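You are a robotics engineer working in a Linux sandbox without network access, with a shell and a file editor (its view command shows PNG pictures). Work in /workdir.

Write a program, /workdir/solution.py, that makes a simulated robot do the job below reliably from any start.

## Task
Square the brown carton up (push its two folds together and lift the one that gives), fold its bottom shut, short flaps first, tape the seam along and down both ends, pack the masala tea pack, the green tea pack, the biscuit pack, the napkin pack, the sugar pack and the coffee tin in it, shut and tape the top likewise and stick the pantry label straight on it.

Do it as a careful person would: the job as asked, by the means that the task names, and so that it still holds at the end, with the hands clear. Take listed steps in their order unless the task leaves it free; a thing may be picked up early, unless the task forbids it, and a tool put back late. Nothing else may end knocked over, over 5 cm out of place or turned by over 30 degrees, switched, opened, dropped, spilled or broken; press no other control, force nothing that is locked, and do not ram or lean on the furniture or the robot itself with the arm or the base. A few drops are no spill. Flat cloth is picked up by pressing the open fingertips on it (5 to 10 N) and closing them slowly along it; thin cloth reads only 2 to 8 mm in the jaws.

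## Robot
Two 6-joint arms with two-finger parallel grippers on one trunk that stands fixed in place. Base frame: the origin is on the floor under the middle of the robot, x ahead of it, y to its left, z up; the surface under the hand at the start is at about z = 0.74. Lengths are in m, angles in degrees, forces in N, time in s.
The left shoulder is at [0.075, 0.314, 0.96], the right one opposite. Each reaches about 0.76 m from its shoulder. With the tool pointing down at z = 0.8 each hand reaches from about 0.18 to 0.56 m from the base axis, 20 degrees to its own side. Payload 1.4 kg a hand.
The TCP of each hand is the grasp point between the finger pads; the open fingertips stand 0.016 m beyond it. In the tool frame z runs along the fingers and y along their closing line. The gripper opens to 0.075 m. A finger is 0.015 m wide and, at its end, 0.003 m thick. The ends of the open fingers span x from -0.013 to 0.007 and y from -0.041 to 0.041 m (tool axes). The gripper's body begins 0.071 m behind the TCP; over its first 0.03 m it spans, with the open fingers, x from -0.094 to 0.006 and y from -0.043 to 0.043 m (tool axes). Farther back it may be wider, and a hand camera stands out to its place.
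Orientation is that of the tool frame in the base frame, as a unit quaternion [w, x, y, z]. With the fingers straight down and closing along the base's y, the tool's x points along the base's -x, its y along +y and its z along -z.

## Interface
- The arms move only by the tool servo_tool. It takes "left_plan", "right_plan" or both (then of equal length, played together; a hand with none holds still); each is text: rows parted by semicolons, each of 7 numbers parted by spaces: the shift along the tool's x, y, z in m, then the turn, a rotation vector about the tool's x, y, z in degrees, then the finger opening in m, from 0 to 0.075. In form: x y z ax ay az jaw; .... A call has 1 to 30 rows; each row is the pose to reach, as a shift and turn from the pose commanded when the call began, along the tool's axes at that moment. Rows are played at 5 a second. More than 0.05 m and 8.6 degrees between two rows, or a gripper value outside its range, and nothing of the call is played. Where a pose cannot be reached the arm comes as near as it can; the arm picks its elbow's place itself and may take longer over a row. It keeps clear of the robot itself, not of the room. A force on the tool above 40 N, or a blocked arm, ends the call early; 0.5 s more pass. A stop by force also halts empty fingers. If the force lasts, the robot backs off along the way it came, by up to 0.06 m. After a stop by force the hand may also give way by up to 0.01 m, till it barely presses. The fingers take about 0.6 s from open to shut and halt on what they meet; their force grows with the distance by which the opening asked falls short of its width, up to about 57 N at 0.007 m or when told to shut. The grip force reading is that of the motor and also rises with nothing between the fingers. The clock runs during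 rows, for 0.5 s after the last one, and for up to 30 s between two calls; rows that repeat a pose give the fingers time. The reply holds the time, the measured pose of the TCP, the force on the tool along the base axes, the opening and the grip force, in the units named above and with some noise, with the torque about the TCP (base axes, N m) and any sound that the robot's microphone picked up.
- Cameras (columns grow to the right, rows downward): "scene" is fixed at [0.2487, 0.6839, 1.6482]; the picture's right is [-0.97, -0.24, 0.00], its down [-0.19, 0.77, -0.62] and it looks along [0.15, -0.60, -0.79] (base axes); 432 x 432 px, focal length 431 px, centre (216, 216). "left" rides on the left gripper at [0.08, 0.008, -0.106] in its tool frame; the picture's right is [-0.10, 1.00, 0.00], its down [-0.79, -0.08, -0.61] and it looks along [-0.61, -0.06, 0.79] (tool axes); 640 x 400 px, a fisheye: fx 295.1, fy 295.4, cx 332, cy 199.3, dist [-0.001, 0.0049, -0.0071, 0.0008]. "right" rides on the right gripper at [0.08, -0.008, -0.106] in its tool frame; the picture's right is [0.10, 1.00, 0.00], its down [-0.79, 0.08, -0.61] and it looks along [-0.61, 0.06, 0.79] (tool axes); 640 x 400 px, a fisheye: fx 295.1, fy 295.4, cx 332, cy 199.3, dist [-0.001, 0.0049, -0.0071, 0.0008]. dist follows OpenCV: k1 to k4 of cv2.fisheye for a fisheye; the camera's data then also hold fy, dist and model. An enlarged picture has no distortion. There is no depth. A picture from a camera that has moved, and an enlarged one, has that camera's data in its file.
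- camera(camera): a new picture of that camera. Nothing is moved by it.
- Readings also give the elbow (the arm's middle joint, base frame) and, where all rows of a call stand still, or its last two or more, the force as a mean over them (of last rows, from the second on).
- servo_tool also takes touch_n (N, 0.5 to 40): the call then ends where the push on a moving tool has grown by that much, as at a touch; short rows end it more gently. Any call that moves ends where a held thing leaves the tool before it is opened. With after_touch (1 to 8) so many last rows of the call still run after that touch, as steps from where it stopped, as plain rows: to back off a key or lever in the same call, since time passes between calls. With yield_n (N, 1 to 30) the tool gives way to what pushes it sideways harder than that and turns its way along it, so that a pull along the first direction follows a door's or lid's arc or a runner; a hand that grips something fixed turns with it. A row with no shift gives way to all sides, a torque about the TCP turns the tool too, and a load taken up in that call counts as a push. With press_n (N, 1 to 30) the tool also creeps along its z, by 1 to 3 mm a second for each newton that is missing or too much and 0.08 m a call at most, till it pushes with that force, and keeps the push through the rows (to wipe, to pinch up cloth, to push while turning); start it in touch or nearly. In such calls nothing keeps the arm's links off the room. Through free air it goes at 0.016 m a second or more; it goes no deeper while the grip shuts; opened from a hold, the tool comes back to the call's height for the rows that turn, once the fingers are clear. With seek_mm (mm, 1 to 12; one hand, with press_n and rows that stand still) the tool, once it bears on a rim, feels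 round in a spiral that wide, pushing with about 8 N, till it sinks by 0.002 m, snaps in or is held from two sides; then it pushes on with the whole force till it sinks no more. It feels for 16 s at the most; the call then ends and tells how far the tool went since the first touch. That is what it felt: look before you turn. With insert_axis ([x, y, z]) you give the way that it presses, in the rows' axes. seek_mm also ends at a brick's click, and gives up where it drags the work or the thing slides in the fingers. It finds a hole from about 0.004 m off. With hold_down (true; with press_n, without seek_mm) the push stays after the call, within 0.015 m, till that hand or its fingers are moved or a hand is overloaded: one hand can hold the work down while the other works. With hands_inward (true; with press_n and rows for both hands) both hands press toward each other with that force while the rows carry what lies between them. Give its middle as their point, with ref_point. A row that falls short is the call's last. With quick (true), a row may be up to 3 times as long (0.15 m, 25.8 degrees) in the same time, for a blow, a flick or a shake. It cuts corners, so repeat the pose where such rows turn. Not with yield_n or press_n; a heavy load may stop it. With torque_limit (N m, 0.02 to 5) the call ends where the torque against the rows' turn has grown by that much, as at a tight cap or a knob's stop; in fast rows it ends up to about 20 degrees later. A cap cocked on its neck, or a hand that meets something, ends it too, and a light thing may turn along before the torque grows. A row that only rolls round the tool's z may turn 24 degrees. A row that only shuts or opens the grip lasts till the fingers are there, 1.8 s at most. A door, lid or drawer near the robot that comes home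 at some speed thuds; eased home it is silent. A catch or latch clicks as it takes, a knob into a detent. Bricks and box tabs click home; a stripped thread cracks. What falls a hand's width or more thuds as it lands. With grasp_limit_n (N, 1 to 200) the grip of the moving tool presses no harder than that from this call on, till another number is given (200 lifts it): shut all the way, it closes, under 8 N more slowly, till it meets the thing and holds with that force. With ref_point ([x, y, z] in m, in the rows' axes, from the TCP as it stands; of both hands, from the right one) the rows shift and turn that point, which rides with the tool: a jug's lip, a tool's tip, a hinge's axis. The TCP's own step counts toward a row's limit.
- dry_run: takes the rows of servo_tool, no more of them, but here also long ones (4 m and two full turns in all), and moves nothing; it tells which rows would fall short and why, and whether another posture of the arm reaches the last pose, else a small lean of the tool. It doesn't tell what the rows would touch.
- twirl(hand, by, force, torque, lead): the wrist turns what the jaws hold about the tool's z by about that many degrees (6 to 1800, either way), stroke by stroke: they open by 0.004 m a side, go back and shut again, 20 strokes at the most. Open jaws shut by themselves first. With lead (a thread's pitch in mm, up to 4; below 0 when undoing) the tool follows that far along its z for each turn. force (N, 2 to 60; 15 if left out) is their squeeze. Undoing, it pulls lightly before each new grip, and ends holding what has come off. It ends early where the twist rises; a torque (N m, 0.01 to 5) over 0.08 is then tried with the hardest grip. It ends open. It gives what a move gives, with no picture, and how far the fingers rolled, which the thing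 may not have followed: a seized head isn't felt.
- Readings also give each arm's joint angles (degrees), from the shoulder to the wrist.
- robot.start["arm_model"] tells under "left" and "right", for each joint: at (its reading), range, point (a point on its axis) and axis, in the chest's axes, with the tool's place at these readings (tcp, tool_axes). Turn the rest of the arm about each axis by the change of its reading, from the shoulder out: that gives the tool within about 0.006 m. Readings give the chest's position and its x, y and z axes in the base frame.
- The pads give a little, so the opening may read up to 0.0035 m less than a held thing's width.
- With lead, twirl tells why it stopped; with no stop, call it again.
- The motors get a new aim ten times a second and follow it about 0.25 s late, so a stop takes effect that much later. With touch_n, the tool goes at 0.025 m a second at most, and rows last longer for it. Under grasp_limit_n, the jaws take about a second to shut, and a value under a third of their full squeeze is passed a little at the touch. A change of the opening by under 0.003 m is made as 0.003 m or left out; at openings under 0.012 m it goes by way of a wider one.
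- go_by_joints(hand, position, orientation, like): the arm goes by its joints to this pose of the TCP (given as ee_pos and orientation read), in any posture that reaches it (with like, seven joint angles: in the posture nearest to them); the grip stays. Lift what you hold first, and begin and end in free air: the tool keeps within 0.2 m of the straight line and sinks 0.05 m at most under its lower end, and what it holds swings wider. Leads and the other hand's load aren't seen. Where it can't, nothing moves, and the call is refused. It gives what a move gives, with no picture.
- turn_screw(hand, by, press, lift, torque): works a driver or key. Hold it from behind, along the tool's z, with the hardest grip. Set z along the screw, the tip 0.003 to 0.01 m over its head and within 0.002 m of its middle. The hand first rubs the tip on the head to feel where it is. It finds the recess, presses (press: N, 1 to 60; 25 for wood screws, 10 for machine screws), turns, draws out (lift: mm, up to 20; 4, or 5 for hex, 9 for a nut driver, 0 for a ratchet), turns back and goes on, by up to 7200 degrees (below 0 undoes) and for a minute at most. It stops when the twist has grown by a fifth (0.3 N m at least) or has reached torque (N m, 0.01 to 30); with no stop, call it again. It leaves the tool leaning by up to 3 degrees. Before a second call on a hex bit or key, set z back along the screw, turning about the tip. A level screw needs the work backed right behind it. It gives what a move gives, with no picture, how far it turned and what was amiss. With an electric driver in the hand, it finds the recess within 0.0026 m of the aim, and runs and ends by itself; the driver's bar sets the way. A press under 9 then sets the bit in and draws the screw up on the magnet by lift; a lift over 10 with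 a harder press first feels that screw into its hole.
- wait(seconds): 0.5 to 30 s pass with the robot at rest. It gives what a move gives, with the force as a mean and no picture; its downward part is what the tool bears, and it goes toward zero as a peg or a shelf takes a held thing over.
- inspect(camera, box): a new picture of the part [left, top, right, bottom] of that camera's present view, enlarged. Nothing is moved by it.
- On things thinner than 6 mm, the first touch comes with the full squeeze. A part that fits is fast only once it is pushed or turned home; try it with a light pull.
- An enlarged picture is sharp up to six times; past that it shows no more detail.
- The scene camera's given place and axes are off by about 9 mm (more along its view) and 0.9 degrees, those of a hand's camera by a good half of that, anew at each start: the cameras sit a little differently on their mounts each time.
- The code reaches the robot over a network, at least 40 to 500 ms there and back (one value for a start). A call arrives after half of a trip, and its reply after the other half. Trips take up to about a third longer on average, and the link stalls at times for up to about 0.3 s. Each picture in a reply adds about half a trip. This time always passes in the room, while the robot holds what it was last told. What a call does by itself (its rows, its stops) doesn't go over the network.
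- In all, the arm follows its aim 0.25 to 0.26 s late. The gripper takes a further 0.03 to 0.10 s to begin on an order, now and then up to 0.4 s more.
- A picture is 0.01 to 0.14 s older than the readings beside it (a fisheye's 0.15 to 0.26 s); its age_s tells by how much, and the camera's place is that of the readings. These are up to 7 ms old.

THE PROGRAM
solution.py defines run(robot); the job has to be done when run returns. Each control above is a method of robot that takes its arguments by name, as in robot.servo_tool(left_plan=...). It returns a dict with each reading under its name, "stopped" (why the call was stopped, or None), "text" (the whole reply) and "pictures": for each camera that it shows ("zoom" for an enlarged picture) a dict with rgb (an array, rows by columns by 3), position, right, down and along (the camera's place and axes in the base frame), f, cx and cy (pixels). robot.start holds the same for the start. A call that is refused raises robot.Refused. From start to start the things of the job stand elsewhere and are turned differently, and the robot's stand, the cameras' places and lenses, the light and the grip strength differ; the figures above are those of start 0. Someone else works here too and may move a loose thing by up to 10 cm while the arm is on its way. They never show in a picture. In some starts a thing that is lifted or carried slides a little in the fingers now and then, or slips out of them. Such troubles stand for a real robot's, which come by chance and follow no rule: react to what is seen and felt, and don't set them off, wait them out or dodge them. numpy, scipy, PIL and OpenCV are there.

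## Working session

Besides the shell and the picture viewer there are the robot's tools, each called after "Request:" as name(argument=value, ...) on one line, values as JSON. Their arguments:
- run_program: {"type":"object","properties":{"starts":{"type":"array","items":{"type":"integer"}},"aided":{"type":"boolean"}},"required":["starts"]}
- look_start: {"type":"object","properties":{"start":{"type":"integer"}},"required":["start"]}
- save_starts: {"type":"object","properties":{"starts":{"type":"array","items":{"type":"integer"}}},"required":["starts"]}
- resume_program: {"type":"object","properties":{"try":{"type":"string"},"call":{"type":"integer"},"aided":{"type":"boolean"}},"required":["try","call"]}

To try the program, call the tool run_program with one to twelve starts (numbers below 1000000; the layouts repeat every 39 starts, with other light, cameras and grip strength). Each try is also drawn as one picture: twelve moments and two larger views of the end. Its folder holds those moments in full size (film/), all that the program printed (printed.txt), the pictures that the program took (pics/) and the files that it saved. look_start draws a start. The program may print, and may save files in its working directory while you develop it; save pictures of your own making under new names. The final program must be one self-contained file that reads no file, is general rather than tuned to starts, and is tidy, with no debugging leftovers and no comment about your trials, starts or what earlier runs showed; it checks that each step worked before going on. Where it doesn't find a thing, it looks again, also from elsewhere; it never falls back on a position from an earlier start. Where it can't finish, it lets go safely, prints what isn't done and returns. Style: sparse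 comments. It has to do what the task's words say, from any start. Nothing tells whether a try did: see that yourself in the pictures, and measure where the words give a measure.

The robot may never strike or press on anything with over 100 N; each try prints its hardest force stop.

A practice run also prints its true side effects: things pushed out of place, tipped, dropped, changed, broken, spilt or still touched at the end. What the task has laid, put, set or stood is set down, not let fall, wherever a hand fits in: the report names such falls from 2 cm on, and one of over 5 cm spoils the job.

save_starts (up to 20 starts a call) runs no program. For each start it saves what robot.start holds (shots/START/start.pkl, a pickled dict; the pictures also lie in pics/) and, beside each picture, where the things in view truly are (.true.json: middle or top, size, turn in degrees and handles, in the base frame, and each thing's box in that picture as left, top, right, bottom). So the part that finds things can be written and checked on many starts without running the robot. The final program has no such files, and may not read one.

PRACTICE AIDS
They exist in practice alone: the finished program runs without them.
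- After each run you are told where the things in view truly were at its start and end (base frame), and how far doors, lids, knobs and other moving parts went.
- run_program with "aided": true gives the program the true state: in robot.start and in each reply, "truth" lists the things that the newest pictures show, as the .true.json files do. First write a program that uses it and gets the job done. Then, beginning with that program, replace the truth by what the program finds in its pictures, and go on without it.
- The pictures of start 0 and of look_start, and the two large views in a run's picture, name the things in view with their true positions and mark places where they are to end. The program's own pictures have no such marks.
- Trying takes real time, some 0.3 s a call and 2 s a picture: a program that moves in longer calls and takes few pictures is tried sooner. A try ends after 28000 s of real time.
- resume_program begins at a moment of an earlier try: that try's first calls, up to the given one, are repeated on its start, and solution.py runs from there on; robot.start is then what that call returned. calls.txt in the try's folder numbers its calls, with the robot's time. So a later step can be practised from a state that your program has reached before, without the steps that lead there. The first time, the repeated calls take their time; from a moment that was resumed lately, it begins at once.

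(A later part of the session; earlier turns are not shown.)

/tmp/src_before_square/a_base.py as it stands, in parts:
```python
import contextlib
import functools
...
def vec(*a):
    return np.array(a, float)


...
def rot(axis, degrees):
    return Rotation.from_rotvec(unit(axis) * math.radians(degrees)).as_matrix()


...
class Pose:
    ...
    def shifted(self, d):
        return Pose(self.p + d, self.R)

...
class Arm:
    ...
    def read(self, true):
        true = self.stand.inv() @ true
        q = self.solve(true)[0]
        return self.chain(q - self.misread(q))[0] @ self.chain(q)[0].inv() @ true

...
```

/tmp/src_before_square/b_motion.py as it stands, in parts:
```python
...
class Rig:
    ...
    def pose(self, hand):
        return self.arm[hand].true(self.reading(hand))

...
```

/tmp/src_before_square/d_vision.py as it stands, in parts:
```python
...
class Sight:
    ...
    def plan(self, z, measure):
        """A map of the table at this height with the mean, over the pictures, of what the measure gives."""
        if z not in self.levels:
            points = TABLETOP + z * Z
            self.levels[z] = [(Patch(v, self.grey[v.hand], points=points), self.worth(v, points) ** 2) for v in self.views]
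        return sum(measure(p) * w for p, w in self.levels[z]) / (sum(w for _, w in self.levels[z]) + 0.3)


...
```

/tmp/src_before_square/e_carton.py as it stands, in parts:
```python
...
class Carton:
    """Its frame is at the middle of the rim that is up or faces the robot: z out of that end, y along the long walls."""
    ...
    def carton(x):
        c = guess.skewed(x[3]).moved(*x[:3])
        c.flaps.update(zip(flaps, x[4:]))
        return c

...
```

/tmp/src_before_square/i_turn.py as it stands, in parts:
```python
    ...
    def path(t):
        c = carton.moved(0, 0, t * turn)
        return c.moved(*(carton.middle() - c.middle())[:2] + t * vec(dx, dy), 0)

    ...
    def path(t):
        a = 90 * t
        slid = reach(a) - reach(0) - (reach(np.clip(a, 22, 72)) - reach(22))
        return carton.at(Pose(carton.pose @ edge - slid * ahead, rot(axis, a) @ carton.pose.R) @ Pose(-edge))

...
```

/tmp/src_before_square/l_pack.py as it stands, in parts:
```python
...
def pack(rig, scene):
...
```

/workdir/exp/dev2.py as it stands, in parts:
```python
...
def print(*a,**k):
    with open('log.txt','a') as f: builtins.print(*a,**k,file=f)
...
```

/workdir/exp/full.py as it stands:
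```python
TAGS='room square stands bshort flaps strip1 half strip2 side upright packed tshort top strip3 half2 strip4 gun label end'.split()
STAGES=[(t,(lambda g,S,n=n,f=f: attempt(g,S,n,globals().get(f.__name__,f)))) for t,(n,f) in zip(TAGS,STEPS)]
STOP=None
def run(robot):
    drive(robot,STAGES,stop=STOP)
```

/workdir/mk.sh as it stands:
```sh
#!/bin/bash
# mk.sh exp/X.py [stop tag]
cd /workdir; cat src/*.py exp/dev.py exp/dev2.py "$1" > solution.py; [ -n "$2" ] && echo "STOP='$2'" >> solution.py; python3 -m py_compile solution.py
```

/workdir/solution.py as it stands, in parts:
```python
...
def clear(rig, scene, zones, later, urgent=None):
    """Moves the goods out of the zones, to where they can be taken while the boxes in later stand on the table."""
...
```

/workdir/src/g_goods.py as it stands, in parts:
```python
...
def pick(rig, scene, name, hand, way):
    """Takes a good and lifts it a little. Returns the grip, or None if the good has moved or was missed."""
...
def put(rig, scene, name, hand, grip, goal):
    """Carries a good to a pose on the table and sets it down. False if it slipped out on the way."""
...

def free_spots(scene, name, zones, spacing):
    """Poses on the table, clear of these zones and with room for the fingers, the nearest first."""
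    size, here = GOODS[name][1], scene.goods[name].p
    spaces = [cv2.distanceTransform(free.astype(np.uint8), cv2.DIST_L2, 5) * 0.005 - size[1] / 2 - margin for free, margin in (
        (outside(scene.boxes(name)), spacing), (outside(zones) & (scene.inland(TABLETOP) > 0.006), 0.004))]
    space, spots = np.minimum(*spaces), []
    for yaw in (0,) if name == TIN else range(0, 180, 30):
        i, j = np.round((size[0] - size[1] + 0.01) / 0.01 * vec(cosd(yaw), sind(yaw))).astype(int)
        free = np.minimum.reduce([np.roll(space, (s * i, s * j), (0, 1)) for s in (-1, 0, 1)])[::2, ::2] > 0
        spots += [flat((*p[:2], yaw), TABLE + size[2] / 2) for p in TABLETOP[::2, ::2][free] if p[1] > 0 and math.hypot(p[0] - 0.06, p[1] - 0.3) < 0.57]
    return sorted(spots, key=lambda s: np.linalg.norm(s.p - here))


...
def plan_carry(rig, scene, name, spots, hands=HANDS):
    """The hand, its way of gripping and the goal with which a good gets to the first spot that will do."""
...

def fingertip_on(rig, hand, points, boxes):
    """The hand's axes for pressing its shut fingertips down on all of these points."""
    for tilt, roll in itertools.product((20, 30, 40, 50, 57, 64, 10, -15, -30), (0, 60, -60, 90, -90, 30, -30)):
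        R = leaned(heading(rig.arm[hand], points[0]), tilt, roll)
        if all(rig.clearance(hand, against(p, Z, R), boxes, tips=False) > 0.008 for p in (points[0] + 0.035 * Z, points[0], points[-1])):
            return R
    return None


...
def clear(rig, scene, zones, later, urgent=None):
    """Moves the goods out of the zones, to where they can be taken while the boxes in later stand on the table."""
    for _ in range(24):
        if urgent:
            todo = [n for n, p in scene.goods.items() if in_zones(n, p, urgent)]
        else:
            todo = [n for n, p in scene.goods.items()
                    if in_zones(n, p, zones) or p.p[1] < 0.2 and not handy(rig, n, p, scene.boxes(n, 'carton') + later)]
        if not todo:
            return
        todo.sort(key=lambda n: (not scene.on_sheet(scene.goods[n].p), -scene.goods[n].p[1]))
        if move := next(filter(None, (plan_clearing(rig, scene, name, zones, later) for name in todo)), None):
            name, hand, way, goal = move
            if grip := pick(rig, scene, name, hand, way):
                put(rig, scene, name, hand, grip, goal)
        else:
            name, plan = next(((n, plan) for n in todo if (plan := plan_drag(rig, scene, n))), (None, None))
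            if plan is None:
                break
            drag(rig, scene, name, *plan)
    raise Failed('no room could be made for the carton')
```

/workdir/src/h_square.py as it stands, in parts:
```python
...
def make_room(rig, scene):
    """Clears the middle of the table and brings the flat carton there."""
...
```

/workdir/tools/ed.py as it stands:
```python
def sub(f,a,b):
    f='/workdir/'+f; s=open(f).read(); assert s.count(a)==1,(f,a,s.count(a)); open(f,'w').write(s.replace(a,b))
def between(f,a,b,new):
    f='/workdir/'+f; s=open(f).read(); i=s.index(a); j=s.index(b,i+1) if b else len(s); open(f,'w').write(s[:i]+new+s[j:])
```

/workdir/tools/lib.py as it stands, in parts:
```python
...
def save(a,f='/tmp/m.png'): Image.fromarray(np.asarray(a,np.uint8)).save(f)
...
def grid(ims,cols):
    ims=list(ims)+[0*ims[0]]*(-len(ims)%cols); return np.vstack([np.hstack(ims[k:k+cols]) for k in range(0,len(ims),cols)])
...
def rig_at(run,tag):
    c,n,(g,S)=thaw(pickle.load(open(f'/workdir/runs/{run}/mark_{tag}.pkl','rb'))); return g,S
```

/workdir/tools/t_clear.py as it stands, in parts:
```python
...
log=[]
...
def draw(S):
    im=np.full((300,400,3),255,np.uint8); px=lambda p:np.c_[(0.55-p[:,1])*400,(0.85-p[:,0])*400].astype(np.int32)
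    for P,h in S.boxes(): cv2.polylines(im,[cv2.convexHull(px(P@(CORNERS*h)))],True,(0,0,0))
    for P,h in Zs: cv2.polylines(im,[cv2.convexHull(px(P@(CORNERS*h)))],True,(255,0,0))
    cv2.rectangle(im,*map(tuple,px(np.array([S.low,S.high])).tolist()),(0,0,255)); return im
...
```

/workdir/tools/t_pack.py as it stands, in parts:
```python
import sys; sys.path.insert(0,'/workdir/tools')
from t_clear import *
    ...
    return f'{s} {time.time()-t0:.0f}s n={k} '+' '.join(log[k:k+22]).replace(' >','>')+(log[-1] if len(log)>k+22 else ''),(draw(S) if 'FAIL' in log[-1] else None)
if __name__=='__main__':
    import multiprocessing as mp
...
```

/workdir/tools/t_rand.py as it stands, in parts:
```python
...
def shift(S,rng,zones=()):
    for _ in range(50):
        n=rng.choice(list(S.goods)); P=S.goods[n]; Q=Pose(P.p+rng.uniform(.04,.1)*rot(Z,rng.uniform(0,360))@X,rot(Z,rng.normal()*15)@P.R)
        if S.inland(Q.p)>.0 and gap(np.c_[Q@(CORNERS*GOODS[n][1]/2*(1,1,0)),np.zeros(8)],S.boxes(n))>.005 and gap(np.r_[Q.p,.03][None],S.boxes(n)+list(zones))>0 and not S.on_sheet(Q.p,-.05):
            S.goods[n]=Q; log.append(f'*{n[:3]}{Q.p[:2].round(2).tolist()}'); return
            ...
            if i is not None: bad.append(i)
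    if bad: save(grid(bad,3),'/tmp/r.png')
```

```bash
cd /workdir && sed -i 's/^import contextlib$/import contextlib\nimport copy/' src/a_base.py && cat tools/t_pack.py && nproc && cat > tools/t_real.py <<'E'
import sys; sys.path.insert(0,'/workdir/tools')
from t_rand import *
import t_clear
def real(job):
    run,seed=job; rng=np.random.default_rng(seed); log.clear(); t0=time.time()
    try: G,S=rig_at(run,'stock')
    except Exception as e: return f'{run} unreadable',None
    S.__dict__.setdefault('found',None)
    try:
        if seed:
            for n,P in S.goods.items(): S.goods[n]=Pose(P.p+rng.normal(size=3)*(.002,.002,0),rot(Z,rng.normal()*2)@P.R)
            shift(S,rng)
        make_room(g,S); log.append('||'); S.sheet=None; S.carton=Carton(S.stowage.shifted(.103*Z),shut=True)
        lib.pack(g,S)
    except Failed as e: log.append('FAIL '+str(e))
    bad='FAIL' in log[-1]
    return f'{run} {seed} {time.time()-t0:.0f}s '+' '.join(log if len(log)<26 else log[:18]+['...']+log[-7:]).replace(' >','>'),(draw(S) if bad else None)
if __name__=='__main__':
    import multiprocessing as mp
    runs={}
    for f in sorted(glob.glob('/workdir/runs/*/mark_stock.pkl')):
        r=f.split('/')[-2]; runs[int(r.split('start')[1])%39]=r
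    seeds=list(map(int,sys.argv[1].split(',')))
    jobs=[(r,s) for r in (sys.argv[2:] or runs.values()) for s in seeds]
    bad=[]
    with mp.Pool(2) as p:
        for r,i in p.imap(real,jobs):
            print(r,flush=True)
            if i is not None: bad.append(i)
    if bad: save(grid(bad,3),'/tmp/r.png')
E
export OMP_NUM_THREADS=1; python3 tools/t_real.py 0 119_start238; timeout 550 python3 tools/t_real.py 0 | cut -c1-250
```

```text
import sys; sys.path.insert(0,'/workdir/tools')
from t_clear import *
import t_clear
def stow(rig,S,n,grip): log.append('>'); return True
lib.stow=stow; lib.push_aside=lambda *a:True; lib.see_carton=lambda *a,**k:None
def bring(g,S,goal,**k):
    d=(goal.p-S.carton.middle())[:2]
    if np.linalg.norm(d)>.03: log.append("BRING"); S.carton=S.carton.moved(*d,0)
lib.bring=bring
def one(s):
    S=fake(s); log.clear(); t0=time.time()
    try:
        make_room(g,S); log.append('||'); S.sheet=None; S.carton=Carton(S.stowage.shifted(.103*Z),shut=True); lib.pack(g,S)
    except Failed as e: log.append('FAIL '+str(e))
    k=log.index('||') if '||' in log else 0
    return f'{s} {time.time()-t0:.0f}s n={k} '+' '.join(log[k:k+22]).replace(' >','>')+(log[-1] if len(log)>k+22 else ''),(draw(S) if 'FAIL' in log[-1] else None)
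if __name__=='__main__':
    import multiprocessing as mp
    with mp.Pool(2) as p: R=p.map(one,list(map(int,sys.argv[1:])) or range(39),1)
    for r,_ in R: print(r)
    bad=[i for _,i in R if i is not None]
    if bad: save(grid(bad,3))
2
119_start238 0 1s [sheet [ 0.37 -0.06] 0] nap:l0/0 sug:l10/12 bis:DRAGl0.10 cof:l0/0 mas:DRAGr0.19 mas:r0/0 mas:l0/0 || mas:l30/0> gre:l0/0 gre:l30/0> bis:l20/12 bis:l30/0> nap:l-1/0> sug:l10/0 sug:l-1/0> cof:l-2/0>
077_start22 0 0s [sheet [0.36 0.06] 0] || mas:l-20/0 mas:l30/0> gre:l30/0> bis:l30/0> nap:l10/12 nap:l-1/0> sug:l-1/0> cof:l-2/0>
104_start40 0 1s mas:l0/0 [sheet [0.39 0.03] 0] cof:DRAGl0.12 cof:l20/0 sug:DRAGr0.13 sug:r-10/0 sug:l0/0 || mas:l30/0> gre:l30/0> bis:l30/0 bis:l30/0> nap:l-1/0> sug:l-1/0> cof:l20/0 cof:l-2/0>
119_start243 0 0s nap:l10/0 cof:l30/0 [sheet [ 0.36 -0.05] -8] mas:l0/0 || mas:l30/0> gre:l26/0> bis:l30/0> nap:l-1/0> sug:l-1/0> cof:l-2/0>
077_start26 0 0s mas:l0/0 [sheet [ 0.36 -0.06] 0] cof:l0/0 bis:l0/0 sug:r30/0 sug:l20/0 || mas:l30/0> gre:l30/0> bis:l30/0> nap:l-1/0> sug:l20/0 sug:l-1/0> cof:l-2/0>
111_start166 0 0s [sheet [ 0.36 -0.06] 0] nap:l30/0 || mas:l0/0 mas:l30/0> gre:l30/0> bis:l30/0> nap:l30/0 nap:l-1/0> sug:l0/0 sug:l-1/0> cof:l-2/0>
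095_start12 0 1s bis:l0/0 [sheet [0.36 0.02] 0] sug:DRAGl0.12 sug:l20/0 || mas:l30/0> gre:l30/0> bis:l30/0> nap:l-1/0> sug:l20/0 sug:l-1/0> cof:l-2/0>
095_start18 0 0s bis:l0/0 mas:l-30/0 [sheet [0.35 0.01] 0] nap:l0/0 || mas:l30/0> gre:l30/0> bis:l0/0 bis:l30/0> nap:l-1/0> sug:l-1/0> cof:l-2/0>
119_start238 0 1s [sheet [ 0.37 -0.06] 0] nap:l0/0 sug:l10/12 bis:DRAGl0.10 cof:l0/0 mas:DRAGr0.19 mas:r0/0 mas:l0/0 || mas:l30/0> gre:l0/0 gre:l30/0> bis:l20/12 bis:l30/0> nap:l-1/0> sug:l10/0 sug:l-1/0> cof:l-2/0>
111_start161 0 0s [sheet [ 0.36 -0.04] 0] mas:l0/0 bis:DRAGl0.10 bis:l10/0 || mas:l30/0> gre:l30/0> bis:l30/0> nap:l-1/0> sug:l20/0 sug:l-1/0> cof:l-2/0>
111_start163 0 0s mas:l0/0 [sheet [ 0.36 -0.06] 0] sug:l30/0 || mas:l30/0> gre:l30/0> bis:l30/0> nap:l-1/0> sug:l30/0 sug:l-1/0> cof:l-2/0>
095_start25 0 1s [sheet [ 0.36 -0.06] 0] sug:r20/12 sug:l0/0 mas:DRAGl0.14 mas:l20/0 bis:DRAGr0.24 bis:r0/0 bis:l0/0 || mas:l30/0> gre:l30/0> bis:l30/0> nap:l10/0 nap:l-1/0> sug:l-1/0> cof:l-2/0>
119_start225 0 1s [sheet [ 0.38 -0.06] 0] gre:l0/0 cof:l0/0 nap:DRAGl0.09 nap:l30/0 sug:DRAGr0.15 sug:r0/0 sug:l0/0 || mas:l20/0 mas:l30/0> gre:l30/0> bis:l10/0 bis:l30/0> nap:l10/0 nap:l-1/0> sug:l-1/0> cof:l-2/0>
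104_start41 0 0s gre:l-10/0 nap:l20/0 [sheet [ 0.36 -0.06] 0] bis:l40/-12 || mas:l30/0> gre:l-10/0 gre:l30/0> bis:l30/0> nap:l0/0 nap:l-1/0> sug:l-10/0 sug:l-1/0> cof:l-2/0>
104_start45 0 0s [sheet [0.34 0.03] -8] bis:l0/0 mas:l0/0 || mas:l0/0 mas:l30/0> gre:l30/0> bis:l30/0> nap:l-1/0> sug:l20/12 sug:l-1/0> cof:l-2/0>
104_start47 0 0s bis:l10/0 [sheet [ 0.36 -0.06] 0] cof:l0/0 sug:l-30/12 || mas:l0/0 mas:l30/0> gre:l30/0> bis:l30/0> nap:l-1/0> sug:l-1/0> cof:l-2/0>
104_start50 0 0s [sheet [ 0.36 -0.06] 0] bis:l10/0 mas:l0/0 || mas:l0/0 mas:l30/0> gre:l30/0> bis:l30/0> nap:l-1/0> sug:l20/0 sug:l-1/0> cof:l30/0 cof:l-2/0>
104_start55 0 1s [sheet [ 0.36 -0.06] 0] nap:l0/0 mas:l0/0 bis:DRAGr0.21 bis:r10/0 bis:l0/0 || mas:l30/0> gre:l30/0> bis:l0/0 bis:l30/0> nap:l-1/0> sug:l40/0 sug:l-1/0> cof:l30/0 cof:l-2/0>
104_start56 0 0s mas:l0/0 [sheet [ 0.36 -0.06] 0] sug:l40/0 || mas:l0/0 mas:l30/0> gre:l30/0> bis:l30/0> nap:l10/0 nap:l-1/0> sug:l10/0 sug:l-1/0> cof:l40/0 cof:l-2/0>
104_start60 0 0s gre:l20/0 [sheet [ 0.38 -0.06] 0] mas:l20/0 cof:l30/0 sug:DRAGr0.24 sug:r10/0 sug:l20/0 || mas:l30/0> gre:l20/0 gre:l30/0> bis:l30/0> nap:l-1/0> sug:l20/0 sug:l-1/0> cof:l-2/0>
106_start105 0 0s bis:l10/0 mas:l0/0 [sheet [ 0.36 -0.06] 0] gre:l0/0 nap:l0/0 || mas:l0/0 mas:l30/0> gre:l30/0> bis:l10/0 bis:l30/0> nap:l-1/0> sug:l40/0 sug:l-1/0> cof:l-2/0>
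106_start106 0 0s [sheet [ 0.36 -0.06] 0] cof:l0/0 || mas:l0/0 mas:l30/0> gre:l30/0> bis:l0/0 bis:l30/0> nap:l-1/0> sug:l20/0 sug:l-1/0> cof:l-2/0>
106_start110 0 0s [sheet [ 0.36 -0.06] 0] nap:l0/0 gre:l30/-12 sug:l0/0 mas:l0/0 || mas:l30/0> gre:l30/0> bis:l30/-12 bis:l30/0> nap:l-1/0> sug:l-1/0> cof:l-2/0>
106_start112 0 0s mas:l0/0 cof:l0/0 [sheet [ 0.36 -0.06] 0] bis:l0/0 sug:l0/0 || mas:l0/0 mas:l30/0> gre:l30/0> bis:l30/0> nap:l-1/0> sug:l-1/0> cof:l-2/0>
106_start115 0 1s [sheet [ 0.36 -0.06] 0] gre:l0/0 sug:r0/12 sug:l0/0 bis:DRAGr0.15 bis:r0/0 bis:l0/0 || mas:l30/0> gre:l0/0 gre:l30/0> bis:l0/0 bis:l30/0> nap:l-1/0> sug:l-1/0> cof:l30/0 cof:l-2/0>
106_start97 0 2s bis:l0/0 [sheet [ 0.36 -0.06] 0] sug:l0/0 nap:l0/12 || mas:l30/0> BRING gre:l-30/0 BRING gre:l26/0> bis:l0/0 bis:l30/0> nap:l0/0 nap:l-1/0> sug:l-1/0> cof:l-2/0>
106_start98 0 0s [sheet [ 0.36 -0.06] 0] bis:l0/0 mas:l0/0 || mas:l0/0 mas:l30/0> gre:l0/0 gre:l30/0> bis:l30/0> nap:l-1/0> sug:l20/0 sug:l-1/0> cof:l-10/0 cof:l-2/0>
109_start120 0 0s [sheet [0.36 0.06] 0] nap:l0/0 cof:l10/0 bis:l30/12 || mas:l30/0> gre:l0/0 gre:l30/0> bis:l30/0> nap:l-1/0> sug:l0/0 sug:l-1/0> cof:l-2/0>
109_start130 0 2s [sheet [ 0.37 -0.03] 0] bis:l0/0 sug:l-20/12 cof:l40/12 || mas:DRAGl0.03 mas:DRAGl0.04 mas:DRAGl0.03 mas:DRAGl0.15 mas:l40/12 mas:l30/0> gre:l30/0> bis:l30/0> nap:l-1/0> sug:l0/12 sug:l-4/0> cof:l20/0 cof:l-2/0>
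109_start131 0 0s mas:l0/0 [sheet [ 0.36 -0.06] 0] bis:l0/0 || mas:l30/0> gre:l-20/0 gre:l30/0> bis:l20/0 bis:l30/0> nap:l10/0 nap:l-1/0> sug:l30/0 sug:l-1/0> cof:l-2/0>
110_start132 0 0s [sheet [0.35 0.06] -8] mas:l0/0 bis:l30/0 || mas:l30/0> gre:l30/0> bis:l30/0> nap:l-1/0> sug:l20/0 sug:l-1/0> cof:l-2/0>
109_start140 0 0s [sheet [ 0.35 -0.06] 0] mas:l0/0 sug:DRAGl0.22 sug:l10/0 || mas:l30/0> gre:l30/0> bis:l20/12 bis:l30/0> nap:l-1/0> sug:l10/0 sug:l-1/0> cof:l40/0 cof:l-2/0>
110_start141 0 0s [sheet [ 0.36 -0.04] 0] mas:l30/0 bis:DRAGr0.23 bis:r10/0 bis:l0/0 || mas:l30/0> gre:l30/0> bis:l10/0 bis:l30/0> nap:l20/0 nap:l-1/0> sug:l-1/0> cof:l-2/0>
110_start150 0 0s [sheet [0.36 0.02] 0] mas:l0/0 cof:l20/0 bis:l30/12 || mas:l10/0 mas:l30/0> gre:l-20/0 gre:l30/0> bis:l30/0> nap:l-1/0> sug:l0/0 sug:l-1/0> cof:l20/0 cof:l-2/0>
110_start152 0 1s [sheet [ 0.36 -0.05] 0] mas:l0/0 bis:DRAGl0.07 bis:l0/12 || mas:l30/0> gre:l0/0 gre:l30/0> bis:l30/0> nap:l0/0 nap:l-1/0> sug:l-1/0> cof:l20/0 cof:l-2/0>
119_start234 0 0s mas:l0/0 cof:l0/0 [sheet [0.36 0.05] 0] sug:l40/12 || mas:l0/0 mas:l30/0> gre:l30/0> bis:l30/0> nap:l-1/0> sug:l30/0 sug:l-1/0> cof:l-2/0>
119_start224 0 0s mas:l0/0 [sheet [ 0.36 -0.06] 0] nap:l0/0 bis:r0/12 bis:l0/0 || mas:l30/0> gre:l20/0 gre:l30/0> bis:l0/0 bis:l26/0> nap:l-1/0> sug:l-1/0> cof:l30/0 cof:l-2/0>
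119_start226 0 0s [sheet [ 0.36 -0.06] 0] gre:l0/0 sug:DRAGl0.24 || mas:l30/0> gre:l30/0> bis:l30/0> nap:l40/-12 nap:l-1/0> sug:l-1/0> cof:l40/0 cof:l-2/0>
119_start231 0 0s gre:l0/0 mas:l0/0 [sheet [0.39 0.  ] 0] bis:DRAGr0.19 bis:r0/12 bis:l0/0 || mas:l30/0> gre:l30/0> bis:l30/0> nap:l0/0 nap:l-1/0> sug:l30/0 sug:l-1/0> cof:l40/0 cof:l-2/0>
119_start233 0 0s [sheet [ 0.36 -0.06] 0] mas:l0/0 nap:l0/0 cof:l0/0 bis:DRAGr0.12 bis:r0/0 bis:l0/0 || mas:l30/0> gre:l30/0> bis:l30/0> nap:l-1/0> sug:l10/0 sug:l-1/0> cof:l-2/0>
```

```bash
cd /workdir && export OMP_NUM_THREADS=1; timeout 570 python3 tools/t_real.py 1,2,3,4,5,6,7,8,9,10,11,12 > /tmp/real.txt; wc -l /tmp/real.txt; grep FAIL /tmp/real.txt | cut -c1-400; grep -c "\.\.\." /tmp/real.txt
```

```text
468 /tmp/real.txt
109_start130 12 3s *gre[0.33, 0.19] [sheet [ 0.37 -0.03] 0] gre:l0/0 bis:l0/0 sug:l-30/12 cof:l40/12 || mas:DRAGl0.03 mas:DRAGl0.03 mas:DRAGl0.03 mas:DRAGl0.03 mas:DRAGl0.03 mas:DRAGl0.03 mas:DRAGl0.03 FAIL the masala tea pack is out of reach
2
```

```bash
cd /workdir && grep "\.\.\." /tmp/real.txt | cut -c1-400; cat src/l_pack.py; python3 -c "
from PIL import Image
i=Image.open('/tmp/r.png').crop((0,0,400,300)).resize((1000,750)); i.save('/tmp/m.png')"
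```

```text
106_start115 1 1s *nap[0.62, 0.23] [sheet [ 0.36 -0.06] 0] gre:l0/0 sug:r0/12 sug:l0/0 bis:DRAGr0.15 bis:r0/0 bis:l0/0 || mas:l30/0> gre:l-20/0 gre:l30/0> bis:l0/0 bis:l30/0> nap:l0/12 ...> sug:l0/0 sug:l-1/0> cof:l30/0 cof:l-2/0>
106_start97 9 3s *mas[0.3, 0.14] bis:DRAGl0.03 bis:l-10/0 [sheet [ 0.36 -0.06] 0] mas:l0/0 sug:l0/0 nap:l-10/0 || mas:l0/0 mas:l30/0> BRING gre:DRAGl0.03 gre:l-30/0 BRING gre:l26/0> bis:l0/0 ... nap:l-1/0> sug:l0/-12 sug:l-1/0> cof:l-2/0>


FLOOR, INSIDE = 0.008, 0.085
# Two rows of three; the first two of a row are pushed to the long walls. Each is let down at x, y and slid to the right.
SLOTS = {'masala tea pack': (0.022, -0.074, 0.011), 'green tea pack': (-0.022, -0.074, 0.011), 'biscuit pack': (0, -0.074, 0.011),
         'napkin pack': (0.022, 0.034, 0), 'sugar pack': (-0.022, 0.019, 0), TIN: (-0.003, 0.012, 0)}


def in_carton(carton, x, y, height):
    """A frame over the carton's floor, leaning so that the wrist of a hand on it stays clear of the flaps."""
    lean = 260 * (x + 0.018 * (y > 0))
    return carton.pose @ Pose(vec(x, y, FLOOR + height - carton.depth), rot(Z, -90) @ rot(X, lean))


def lower_into(rig, over, at, dodges):
    """Goes down from one pose to the other, a little aside if something is met. Returns the trim that got it there."""
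    trim = rig.settle('left', over)
    for dodge in dodges:
        for t in (0.42, 0.7, 1):
            rig.move(left=over.toward(at, t).shifted(trim + dodge), speed=0.05)
            if rig.ended or rig.pose('left').p[2] > over.toward(at, t).p[2] + 0.009:
                break
        else:
            rp(rig,f'low {(rig.pose("left").p-at.p).round(3)}')
            return trim + dodge
        snap(rig); rp(rig,f'BLOCKED {t} {(rig.pose("left").p-over.toward(at,t).p).round(3)}')
        rig.move(left=[over.shifted(trim + dodge), over.shifted(trim)], speed=0.08)
    return None


def entry_of(carton, pose):
    """The same pose, raised to where the fingers are between the standing flaps."""
    return Pose([*pose.p[:2], carton.pose.p[2] + 0.05], pose.R)


def push_aside(rig, scene, name):
    """The shut fingertips go down beside a good and push it to its wall. True if they got there."""
    x, y, _ = SLOTS[name]
    (_, width, height), s, across = GOODS[name][1], math.copysign(1, x), scene.carton.pose.R[:, 0]
    y, R = (-0.08, leaned(9 * s, 40)) if y < 0 else (0.008, leaned(0, -1))

    def fingers(x, above):
        return in_carton(scene.carton, s * x, y, height + above) @ Pose(0 * Z, R) @ Pose(-TIP)

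    over, end, done = fingers(-0.02, 0.016), fingers(INSIDE - width + 0.003, -0.015), False
    if rig.cmd['left'].p[2] > scene.carton.pose.p[2] + 0.03:
        rig.travel('left', entry_of(scene.carton, fingers(0, 0)), scene.boxes(), jaw=0.0)
    rig.move(left=[0.0] * 3)
    if rig.width('left') > 0.01:
        rig.move(left=[0.06] * 3 + [entry_of(scene.carton, fingers(0, 0))], speed=0.08)
        return False
    rig.move(left=[over, over], speed=0.08)
    trim = lower_into(rig, over, fingers(-0.02, -0.015), [k * across for k in (0, -0.006 * s, 0.006 * s)])
    if trim is not None:
        rig.move(left=end.shifted(trim), speed=0.04); rp(rig,f'pushed {(rig.pose("left").p-end.p).round(3)} {good_in(rig,scene,name)}')
        done = s * (end.p - rig.pose('left').p) @ across < 0.014
        rig.move(left=fingers(0.015, -0.012).shifted(trim), speed=0.08)
    rig.move(left=[fingers(0, 0.016), entry_of(scene.carton, fingers(0, 0))], speed=0.08)
    return done


def stow(rig, scene, name, grip):
    """Takes a good down the middle of the carton and sets it in its slot. False if it is still outside."""
    x, y, slide = SLOTS[name]
    (across, along, _), (_, width, height) = scene.carton.pose.R.T, GOODS[name][1]
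    slot = in_carton(scene.carton, x, y, height / 2 + 0.002)
    at = slot.shifted(abs(slot.R[2, 1]) * width / 2 * Z) @ grip
    over, entry = at.shifted(0.046 * Z), entry_of(scene.carton, in_carton(scene.carton, 0, y + 0.004 * (y < 0), 0) @ grip)
    rig.travel('left', entry, scene.boxes(name), speed=0.12, spin=30)
    if not holding(rig, 'left', name):
        let_go(rig, 'left', OPEN)
        return not look_for(rig, scene, name)
    rig.move(left=[over.shifted(0.012 * Z - 0.2 * x * across), over], speed=0.08)
    trim = lower_into(rig, over, at, [0 * Z, 0.008 * along, 0.008 * across, -0.008 * across, -0.008 * along, 0.016 * along])
    if trim is None and holding(rig, 'left', name):
        rig.move(left=entry, speed=0.08)
        put(rig, scene, name, 'left', grip, scene.goods[name])
        return False
    if trim is not None:
        rig.move(left=[at.shifted(trim - slide * along + up * Z) for up in (0.002, -0.002)], speed=0.04); rp(rig,f'set {(rig.pose("left").p-at.p).round(3)} {good_in(rig,scene,name)}')
    let_go(rig, 'left', opening(name, 0.004))
    rig.move(left=[over.shifted(-slide / 2 * along)] + [entry] * (abs(x) < 0.01), speed=0.08)
    return True


def restage(rig, scene, name):
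    """Moves a good to where the left hand can take it in the way that its slot asks for. The carton makes way if it must."""
    boxes, zones, aside = scene.boxes(name), [(scene.carton.pose, vec(0.11, 0.15, 0))], False
    for _ in range(7):
        if packing_way(rig, name, scene.goods[name], boxes):
            return
        spots = (s for spare, spacing in ((0.025, 0.03), (0.025, 0.016), (0, 0.016)) for s in free_spots(scene, name, zones, spacing)
                 if packing_way(rig, name, s, boxes) and packing_way(rig, name, s.shifted(spare * unit((s.p - rig.arm['left'].base) * (1, 1, 0))), []))
        if plan := plan_carry(rig, scene, name, spots, ['left']):
            if grip := pick(rig, scene, name, *plan[:2]):
                put(rig, scene, name, plan[0], grip, plan[2])
        elif plan := plan_drag(rig, scene, name):
            drag(rig, scene, name, *plan)
        elif not aside:
            bring(rig, scene, scene.stowage @ flat((0.02, -0.11, 0), 0), near=0.03, askew=8)
            aside = True
    raise Failed(f'the {name} is out of reach')


def pack_good(rig, scene, name):
    for _ in range(8):
        bring(rig, scene, scene.stowage @ flat((0, 0.005, -3), 0), near=0.02, askew=5)
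        way = packing_way(rig, name, scene.goods[name], scene.boxes(name))
        if way is None:
            restage(rig, scene, name)
        elif grip := pick(rig, scene, name, 'left', way):
            if stow(rig, scene, name, grip):
                return
            see_carton(rig, scene)
    raise Failed(f'the {name} could not be packed')


def pack(rig, scene):
    for name in [name for name in SLOTS if name in scene.goods]:
        pack_good(rig, scene, name)
        del scene.goods[name]
        for _ in range(3):
            placed = abs(SLOTS[name][0]) < 0.01 or push_aside(rig, scene, name)
            see_carton(rig, scene)
            if placed:
                break
```

View /tmp/m.png

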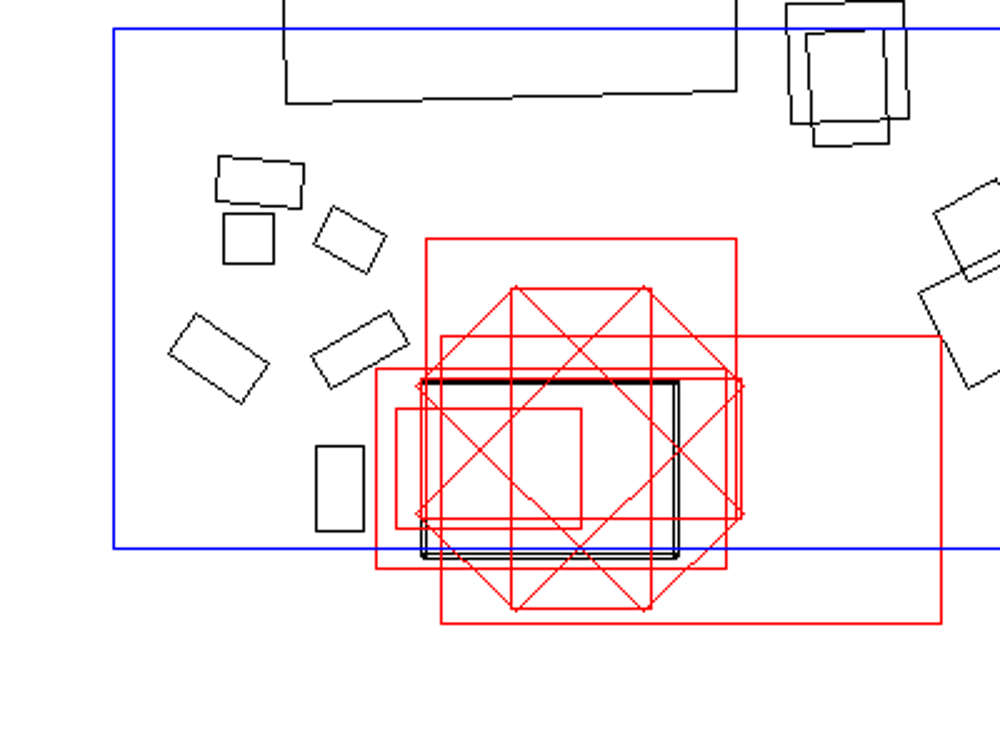

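```bash
cd /workdir && cat > /tmp/e.py <<'E'
exec(open('/workdir/tools/ed.py').read())
f='src/g_goods.py'
sub(f,'''def free_spots(''','''def carry(rig, scene, name, hand, way, goal):
    if grip := pick(rig, scene, name, hand, way):
        put(rig, scene, name, hand, grip, goal)


def free_spots(''')
sub(f,'''            name, hand, way, goal = move
            if grip := pick(rig, scene, name, hand, way):
                put(rig, scene, name, hand, grip, goal)
''','''            carry(rig, scene, *move)
''')
sub(f,'''def fingertip_on(''','''def plan_unblocking(rig, scene, name, zones):
    """A move that takes a close neighbour of a good farther off."""
    def off(pose):
        return np.linalg.norm(pose.p - scene.goods[name].p)

    for other in sorted((n for n, p in scene.goods.items() if n != name and off(p) < 0.11), key=lambda n: off(scene.goods[n])):
        if plan := plan_carry(rig, scene, other, (s for s in free_spots(scene, other, zones, 0.016) if off(s) > 0.15), ['left']):
            return other, *plan
    return None


def fingertip_on(''')
f='src/l_pack.py'
sub(f,'''    boxes, zones, aside = scene.boxes(name), [(scene.carton.pose, vec(0.11, 0.15, 0))], False
    for _ in range(7):
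''','''    zones, aside = [(scene.carton.pose, vec(0.11, 0.15, 0))], False
    for tries in range(8):
        boxes = scene.boxes(name)
''')
sub(f,'''            if grip := pick(rig, scene, name, *plan[:2]):
                put(rig, scene, name, plan[0], grip, plan[2])
''','''            carry(rig, scene, name, *plan)
        elif tries % 2 and (move := plan_unblocking(rig, scene, name, zones)):
            carry(rig, scene, *move)
''')
E
python3 /tmp/e.py; export OMP_NUM_THREADS=1; timeout 570 python3 tools/t_real.py 0,9,12,13,14,15,16,17,18,19,20,21,22,23,24,25,26,27,28,29,30 > /tmp/real.txt; wc -l /tmp/real.txt; grep "FAIL\|\.\.\.\|^109_start130 \(0\|12\) " /tmp/real.txt | cut -c1-400
```

```text
819 /tmp/real.txt
095_start25 23 1s *gre[0.35, 0.16] [sheet [ 0.36 -0.06] 0] gre:l0/0 sug:r20/12 sug:l0/0 mas:DRAGl0.12 mas:l20/0 bis:DRAGr0.24 bis:r0/0 bis:l0/0 || mas:l30/0> gre:l0/0 gre:l30/0> bis:l0/0 bis:l30/0 ... nap:l-1/0> sug:l10/0 sug:l-1/0> cof:l-2/0>
119_start225 20 1s *mas[0.54, 0.25] [sheet [ 0.38 -0.06] 0] gre:l0/0 cof:l0/0 bis:DRAGl0.05 bis:l30/0 nap:DRAGl0.18 nap:l0/0 sug:DRAGr0.15 sug:r0/0 sug:l20/0 || mas:l0/0 mas:l30/0> gre:l30/0> bis:l30/0 ... nap:l-1/0> sug:l20/0 sug:l-1/0> cof:l-2/0>
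104_start60 20 1s *bis[0.35, 0.17] gre:l20/0 [sheet [ 0.38 -0.06] 0] bis:l0/0 mas:l20/0 cof:l30/0 mas:l20/0 sug:DRAGr0.18 sug:r10/0 sug:l10/0 || mas:l30/0> gre:l20/0 gre:l26/0> bis:l10/0 bis:l30/0 ... nap:l-1/0> sug:l10/0 sug:l-1/0> cof:l-2/0>
104_start60 24 0s *bis[0.41, 0.29] gre:l10/0 [sheet [ 0.38 -0.06] 0] mas:l20/0 cof:l30/0 cof:l0/0 sug:DRAGr0.16 sug:r20/0 sug:l0/0 || mas:l30/0> gre:l30/0> BRING cof:l0/0 bis:l-20/-12 BRING ... nap:l0/0 nap:l-1/0> sug:l-1/0> cof:l-2/0>
106_start115 13 1s *nap[0.65, 0.26] [sheet [ 0.36 -0.06] 0] gre:l0/0 sug:r0/12 sug:l10/0 bis:DRAGr0.15 bis:r0/0 bis:l0/0 || mas:l30/0> gre:l-20/0 gre:l30/0> bis:l0/0 bis:l30/0> nap:l-10/12 ...> sug:l10/0 sug:l-1/0> cof:l30/0 cof:l-2/0>
106_start97 9 3s *mas[0.3, 0.14] bis:DRAGl0.03 bis:l-10/0 [sheet [ 0.36 -0.06] 0] mas:l0/0 sug:l0/0 nap:l-10/0 || mas:l0/0 mas:l30/0> BRING gre:DRAGl0.03 gre:l-30/0 BRING gre:l26/0> bis:l0/0 ... nap:l-1/0> sug:l0/-12 sug:l-1/0> cof:l-2/0>
109_start130 0 1s [sheet [ 0.37 -0.03] 0] bis:l0/0 sug:l-20/12 cof:l40/12 || mas:DRAGl0.03 cof:l20/0 mas:DRAGl0.06 sug:l40/0 mas:DRAGl0.09 mas:l30/0> gre:l30/0> bis:l30/0> nap:l-1/0> sug:l30/0 sug:l-1/0> cof:l-2/0>
109_start130 12 1s *gre[0.33, 0.19] [sheet [ 0.37 -0.03] 0] gre:l0/0 bis:l0/0 sug:l-30/12 cof:l40/12 || mas:DRAGl0.03 cof:l-10/0 mas:DRAGl0.10 mas:l30/0> gre:l30/0> bis:l30/0> nap:l-1/0> sug:l0/12 sug:l-1/0> cof:l-2/0>
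```

```bash
cd /workdir && grep -n "print(\|rp(\|gs(\|[; ]ls(\|snap(" src/*.py | grep -v "z_run\|def " | sed 's/^\([^:]*:[0-9]*\):.*\(; \|^ *\)\(print(\|rp(\|gs(\|ls(\|snap(\)/\1 \3/' | cut -c1-190; ./mk.sh exp/full.py; python3 -m pyflakes solution.py 2>&1 | grep -i undefined | head
```

```text
src/g_goods.py:86 print('look_for',name,quality,better)
src/h_square.py:76:        depth, tilt = np.interp(a, (10, 45), (-0.004, 0.015)), np.interp(a, (12, 45), (18, 12))
src/h_square.py:77:        push = np.interp(a, (20, 30, 45, 65, 100, 104, 135), (15, 13, 8, 4.5, 4, 2, 1))
src/h_square.py:78:        press = np.interp(a, (12, 30, 85, 100, 104, 135), (0, 1, 3, 6, 8, 5))
src/h_square.py:95 rp(rig,f'lean {lean} miss {1000*miss:.1f} y {1000*tip()[1]:.1f} left {np.round(1000*(sheet.inv()@(rig.pose("left")@TIP)),1)[1:]}')
src/h_square.py:100 rp(rig,'poked')
src/h_square.py:103 rp(rig,f'55 {tip()} {pivot:.3f}')
src/h_square.py:105 rp(rig,104)
src/h_square.py:107 rp(rig,135)
src/h_square.py:108 rp(rig,'held')
src/i_turn.py:24:        return against(point, out, rot(axis, np.interp(t, (0, 0.5, 1), swing)) @ R), point, out
src/i_turn.py:38:    if best[0]<-3: print('tips',hand,round(best[0]),best[2],Pose(0*Z,best[1]))
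src/i_turn.py:140 rp(rig,'pinched')
src/i_turn.py:142 rp(rig,'down')
src/i_turn.py:187 print('tape on top',taped(scene.sight, upright, SEAM, Z))
src/j_flaps.py:69:        lean = slope - np.interp(a, (15, CREASED), (3, 15))
src/j_flaps.py:87:        if a == CREASED or not backed: rp(rig,f'{side} {moment} {behind:.3f}')
src/j_flaps.py:137 rp(rig,f'press {a} {[(round(moment[h],1),round(1000*behind(h,a))) for h in jobs]}')
src/j_flaps.py:144:    rp(rig,f'held {jobs} lag {[round(1000*behind(h,j[1])) for h,j in jobs.items()]}')
src/j_flaps.py:146 rp(rig,'rest')
src/j_flaps.py:182 rp(rig,'pinned')
src/j_flaps.py:187 rp(rig,'unpinned')
src/k_tape.py:235:    print('watch',np.round(fit.x*(1,1000,1000)),round(fit.quality,2))
src/k_tape.py:267 gs(rig,scene,'down',at)
src/k_tape.py:300:    print('grip',seen,round(quality,2),'true',grip_truth(rig))
src/k_tape.py:341:        gs(rig,scene,f'{np.round(1000*roller()).astype(int).tolist()}',grip,'gun.txt')
src/k_tape.py:372 gs(rig,scene,'cut',grip)
src/k_tape.py:383 print('taped', along, down)
src/k_tape.py:394 gs(rig,scene,'shown',HANGING)
src/l_pack.py:24:            rp(rig,f'low {(rig.pose("left").p-at.p).round(3)}')
src/l_pack.py:26 rp(rig,f'BLOCKED {t} {(rig.pose("left").p-over.toward(at,t).p).round(3)}')
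src/l_pack.py:55 rp(rig,f'pushed {(rig.pose("left").p-end.p).round(3)} {good_in(rig,scene,name)}')
src/l_pack.py:80 rp(rig,f'set {(rig.pose("left").p-at.p).round(3)} {good_in(rig,scene,name)}')
src/m_label.py:46 print('label plan',round(score),way,side)
src/m_label.py:56 print('label',label,quality,rig.robot.T['pantry label']['centre'])
src/m_label.py:62 ls(rig,'shut')
src/m_label.py:63 ls(rig,'peeled')
src/m_label.py:74 ls(rig,'hang')
src/m_label.py:92 ls(rig,'laid')
src/m_label.py:95 ls(rig,'free')
src/m_label.py:99 ls(rig,'dabbed')
src/m_label.py:117 ls(rig,'end')
```

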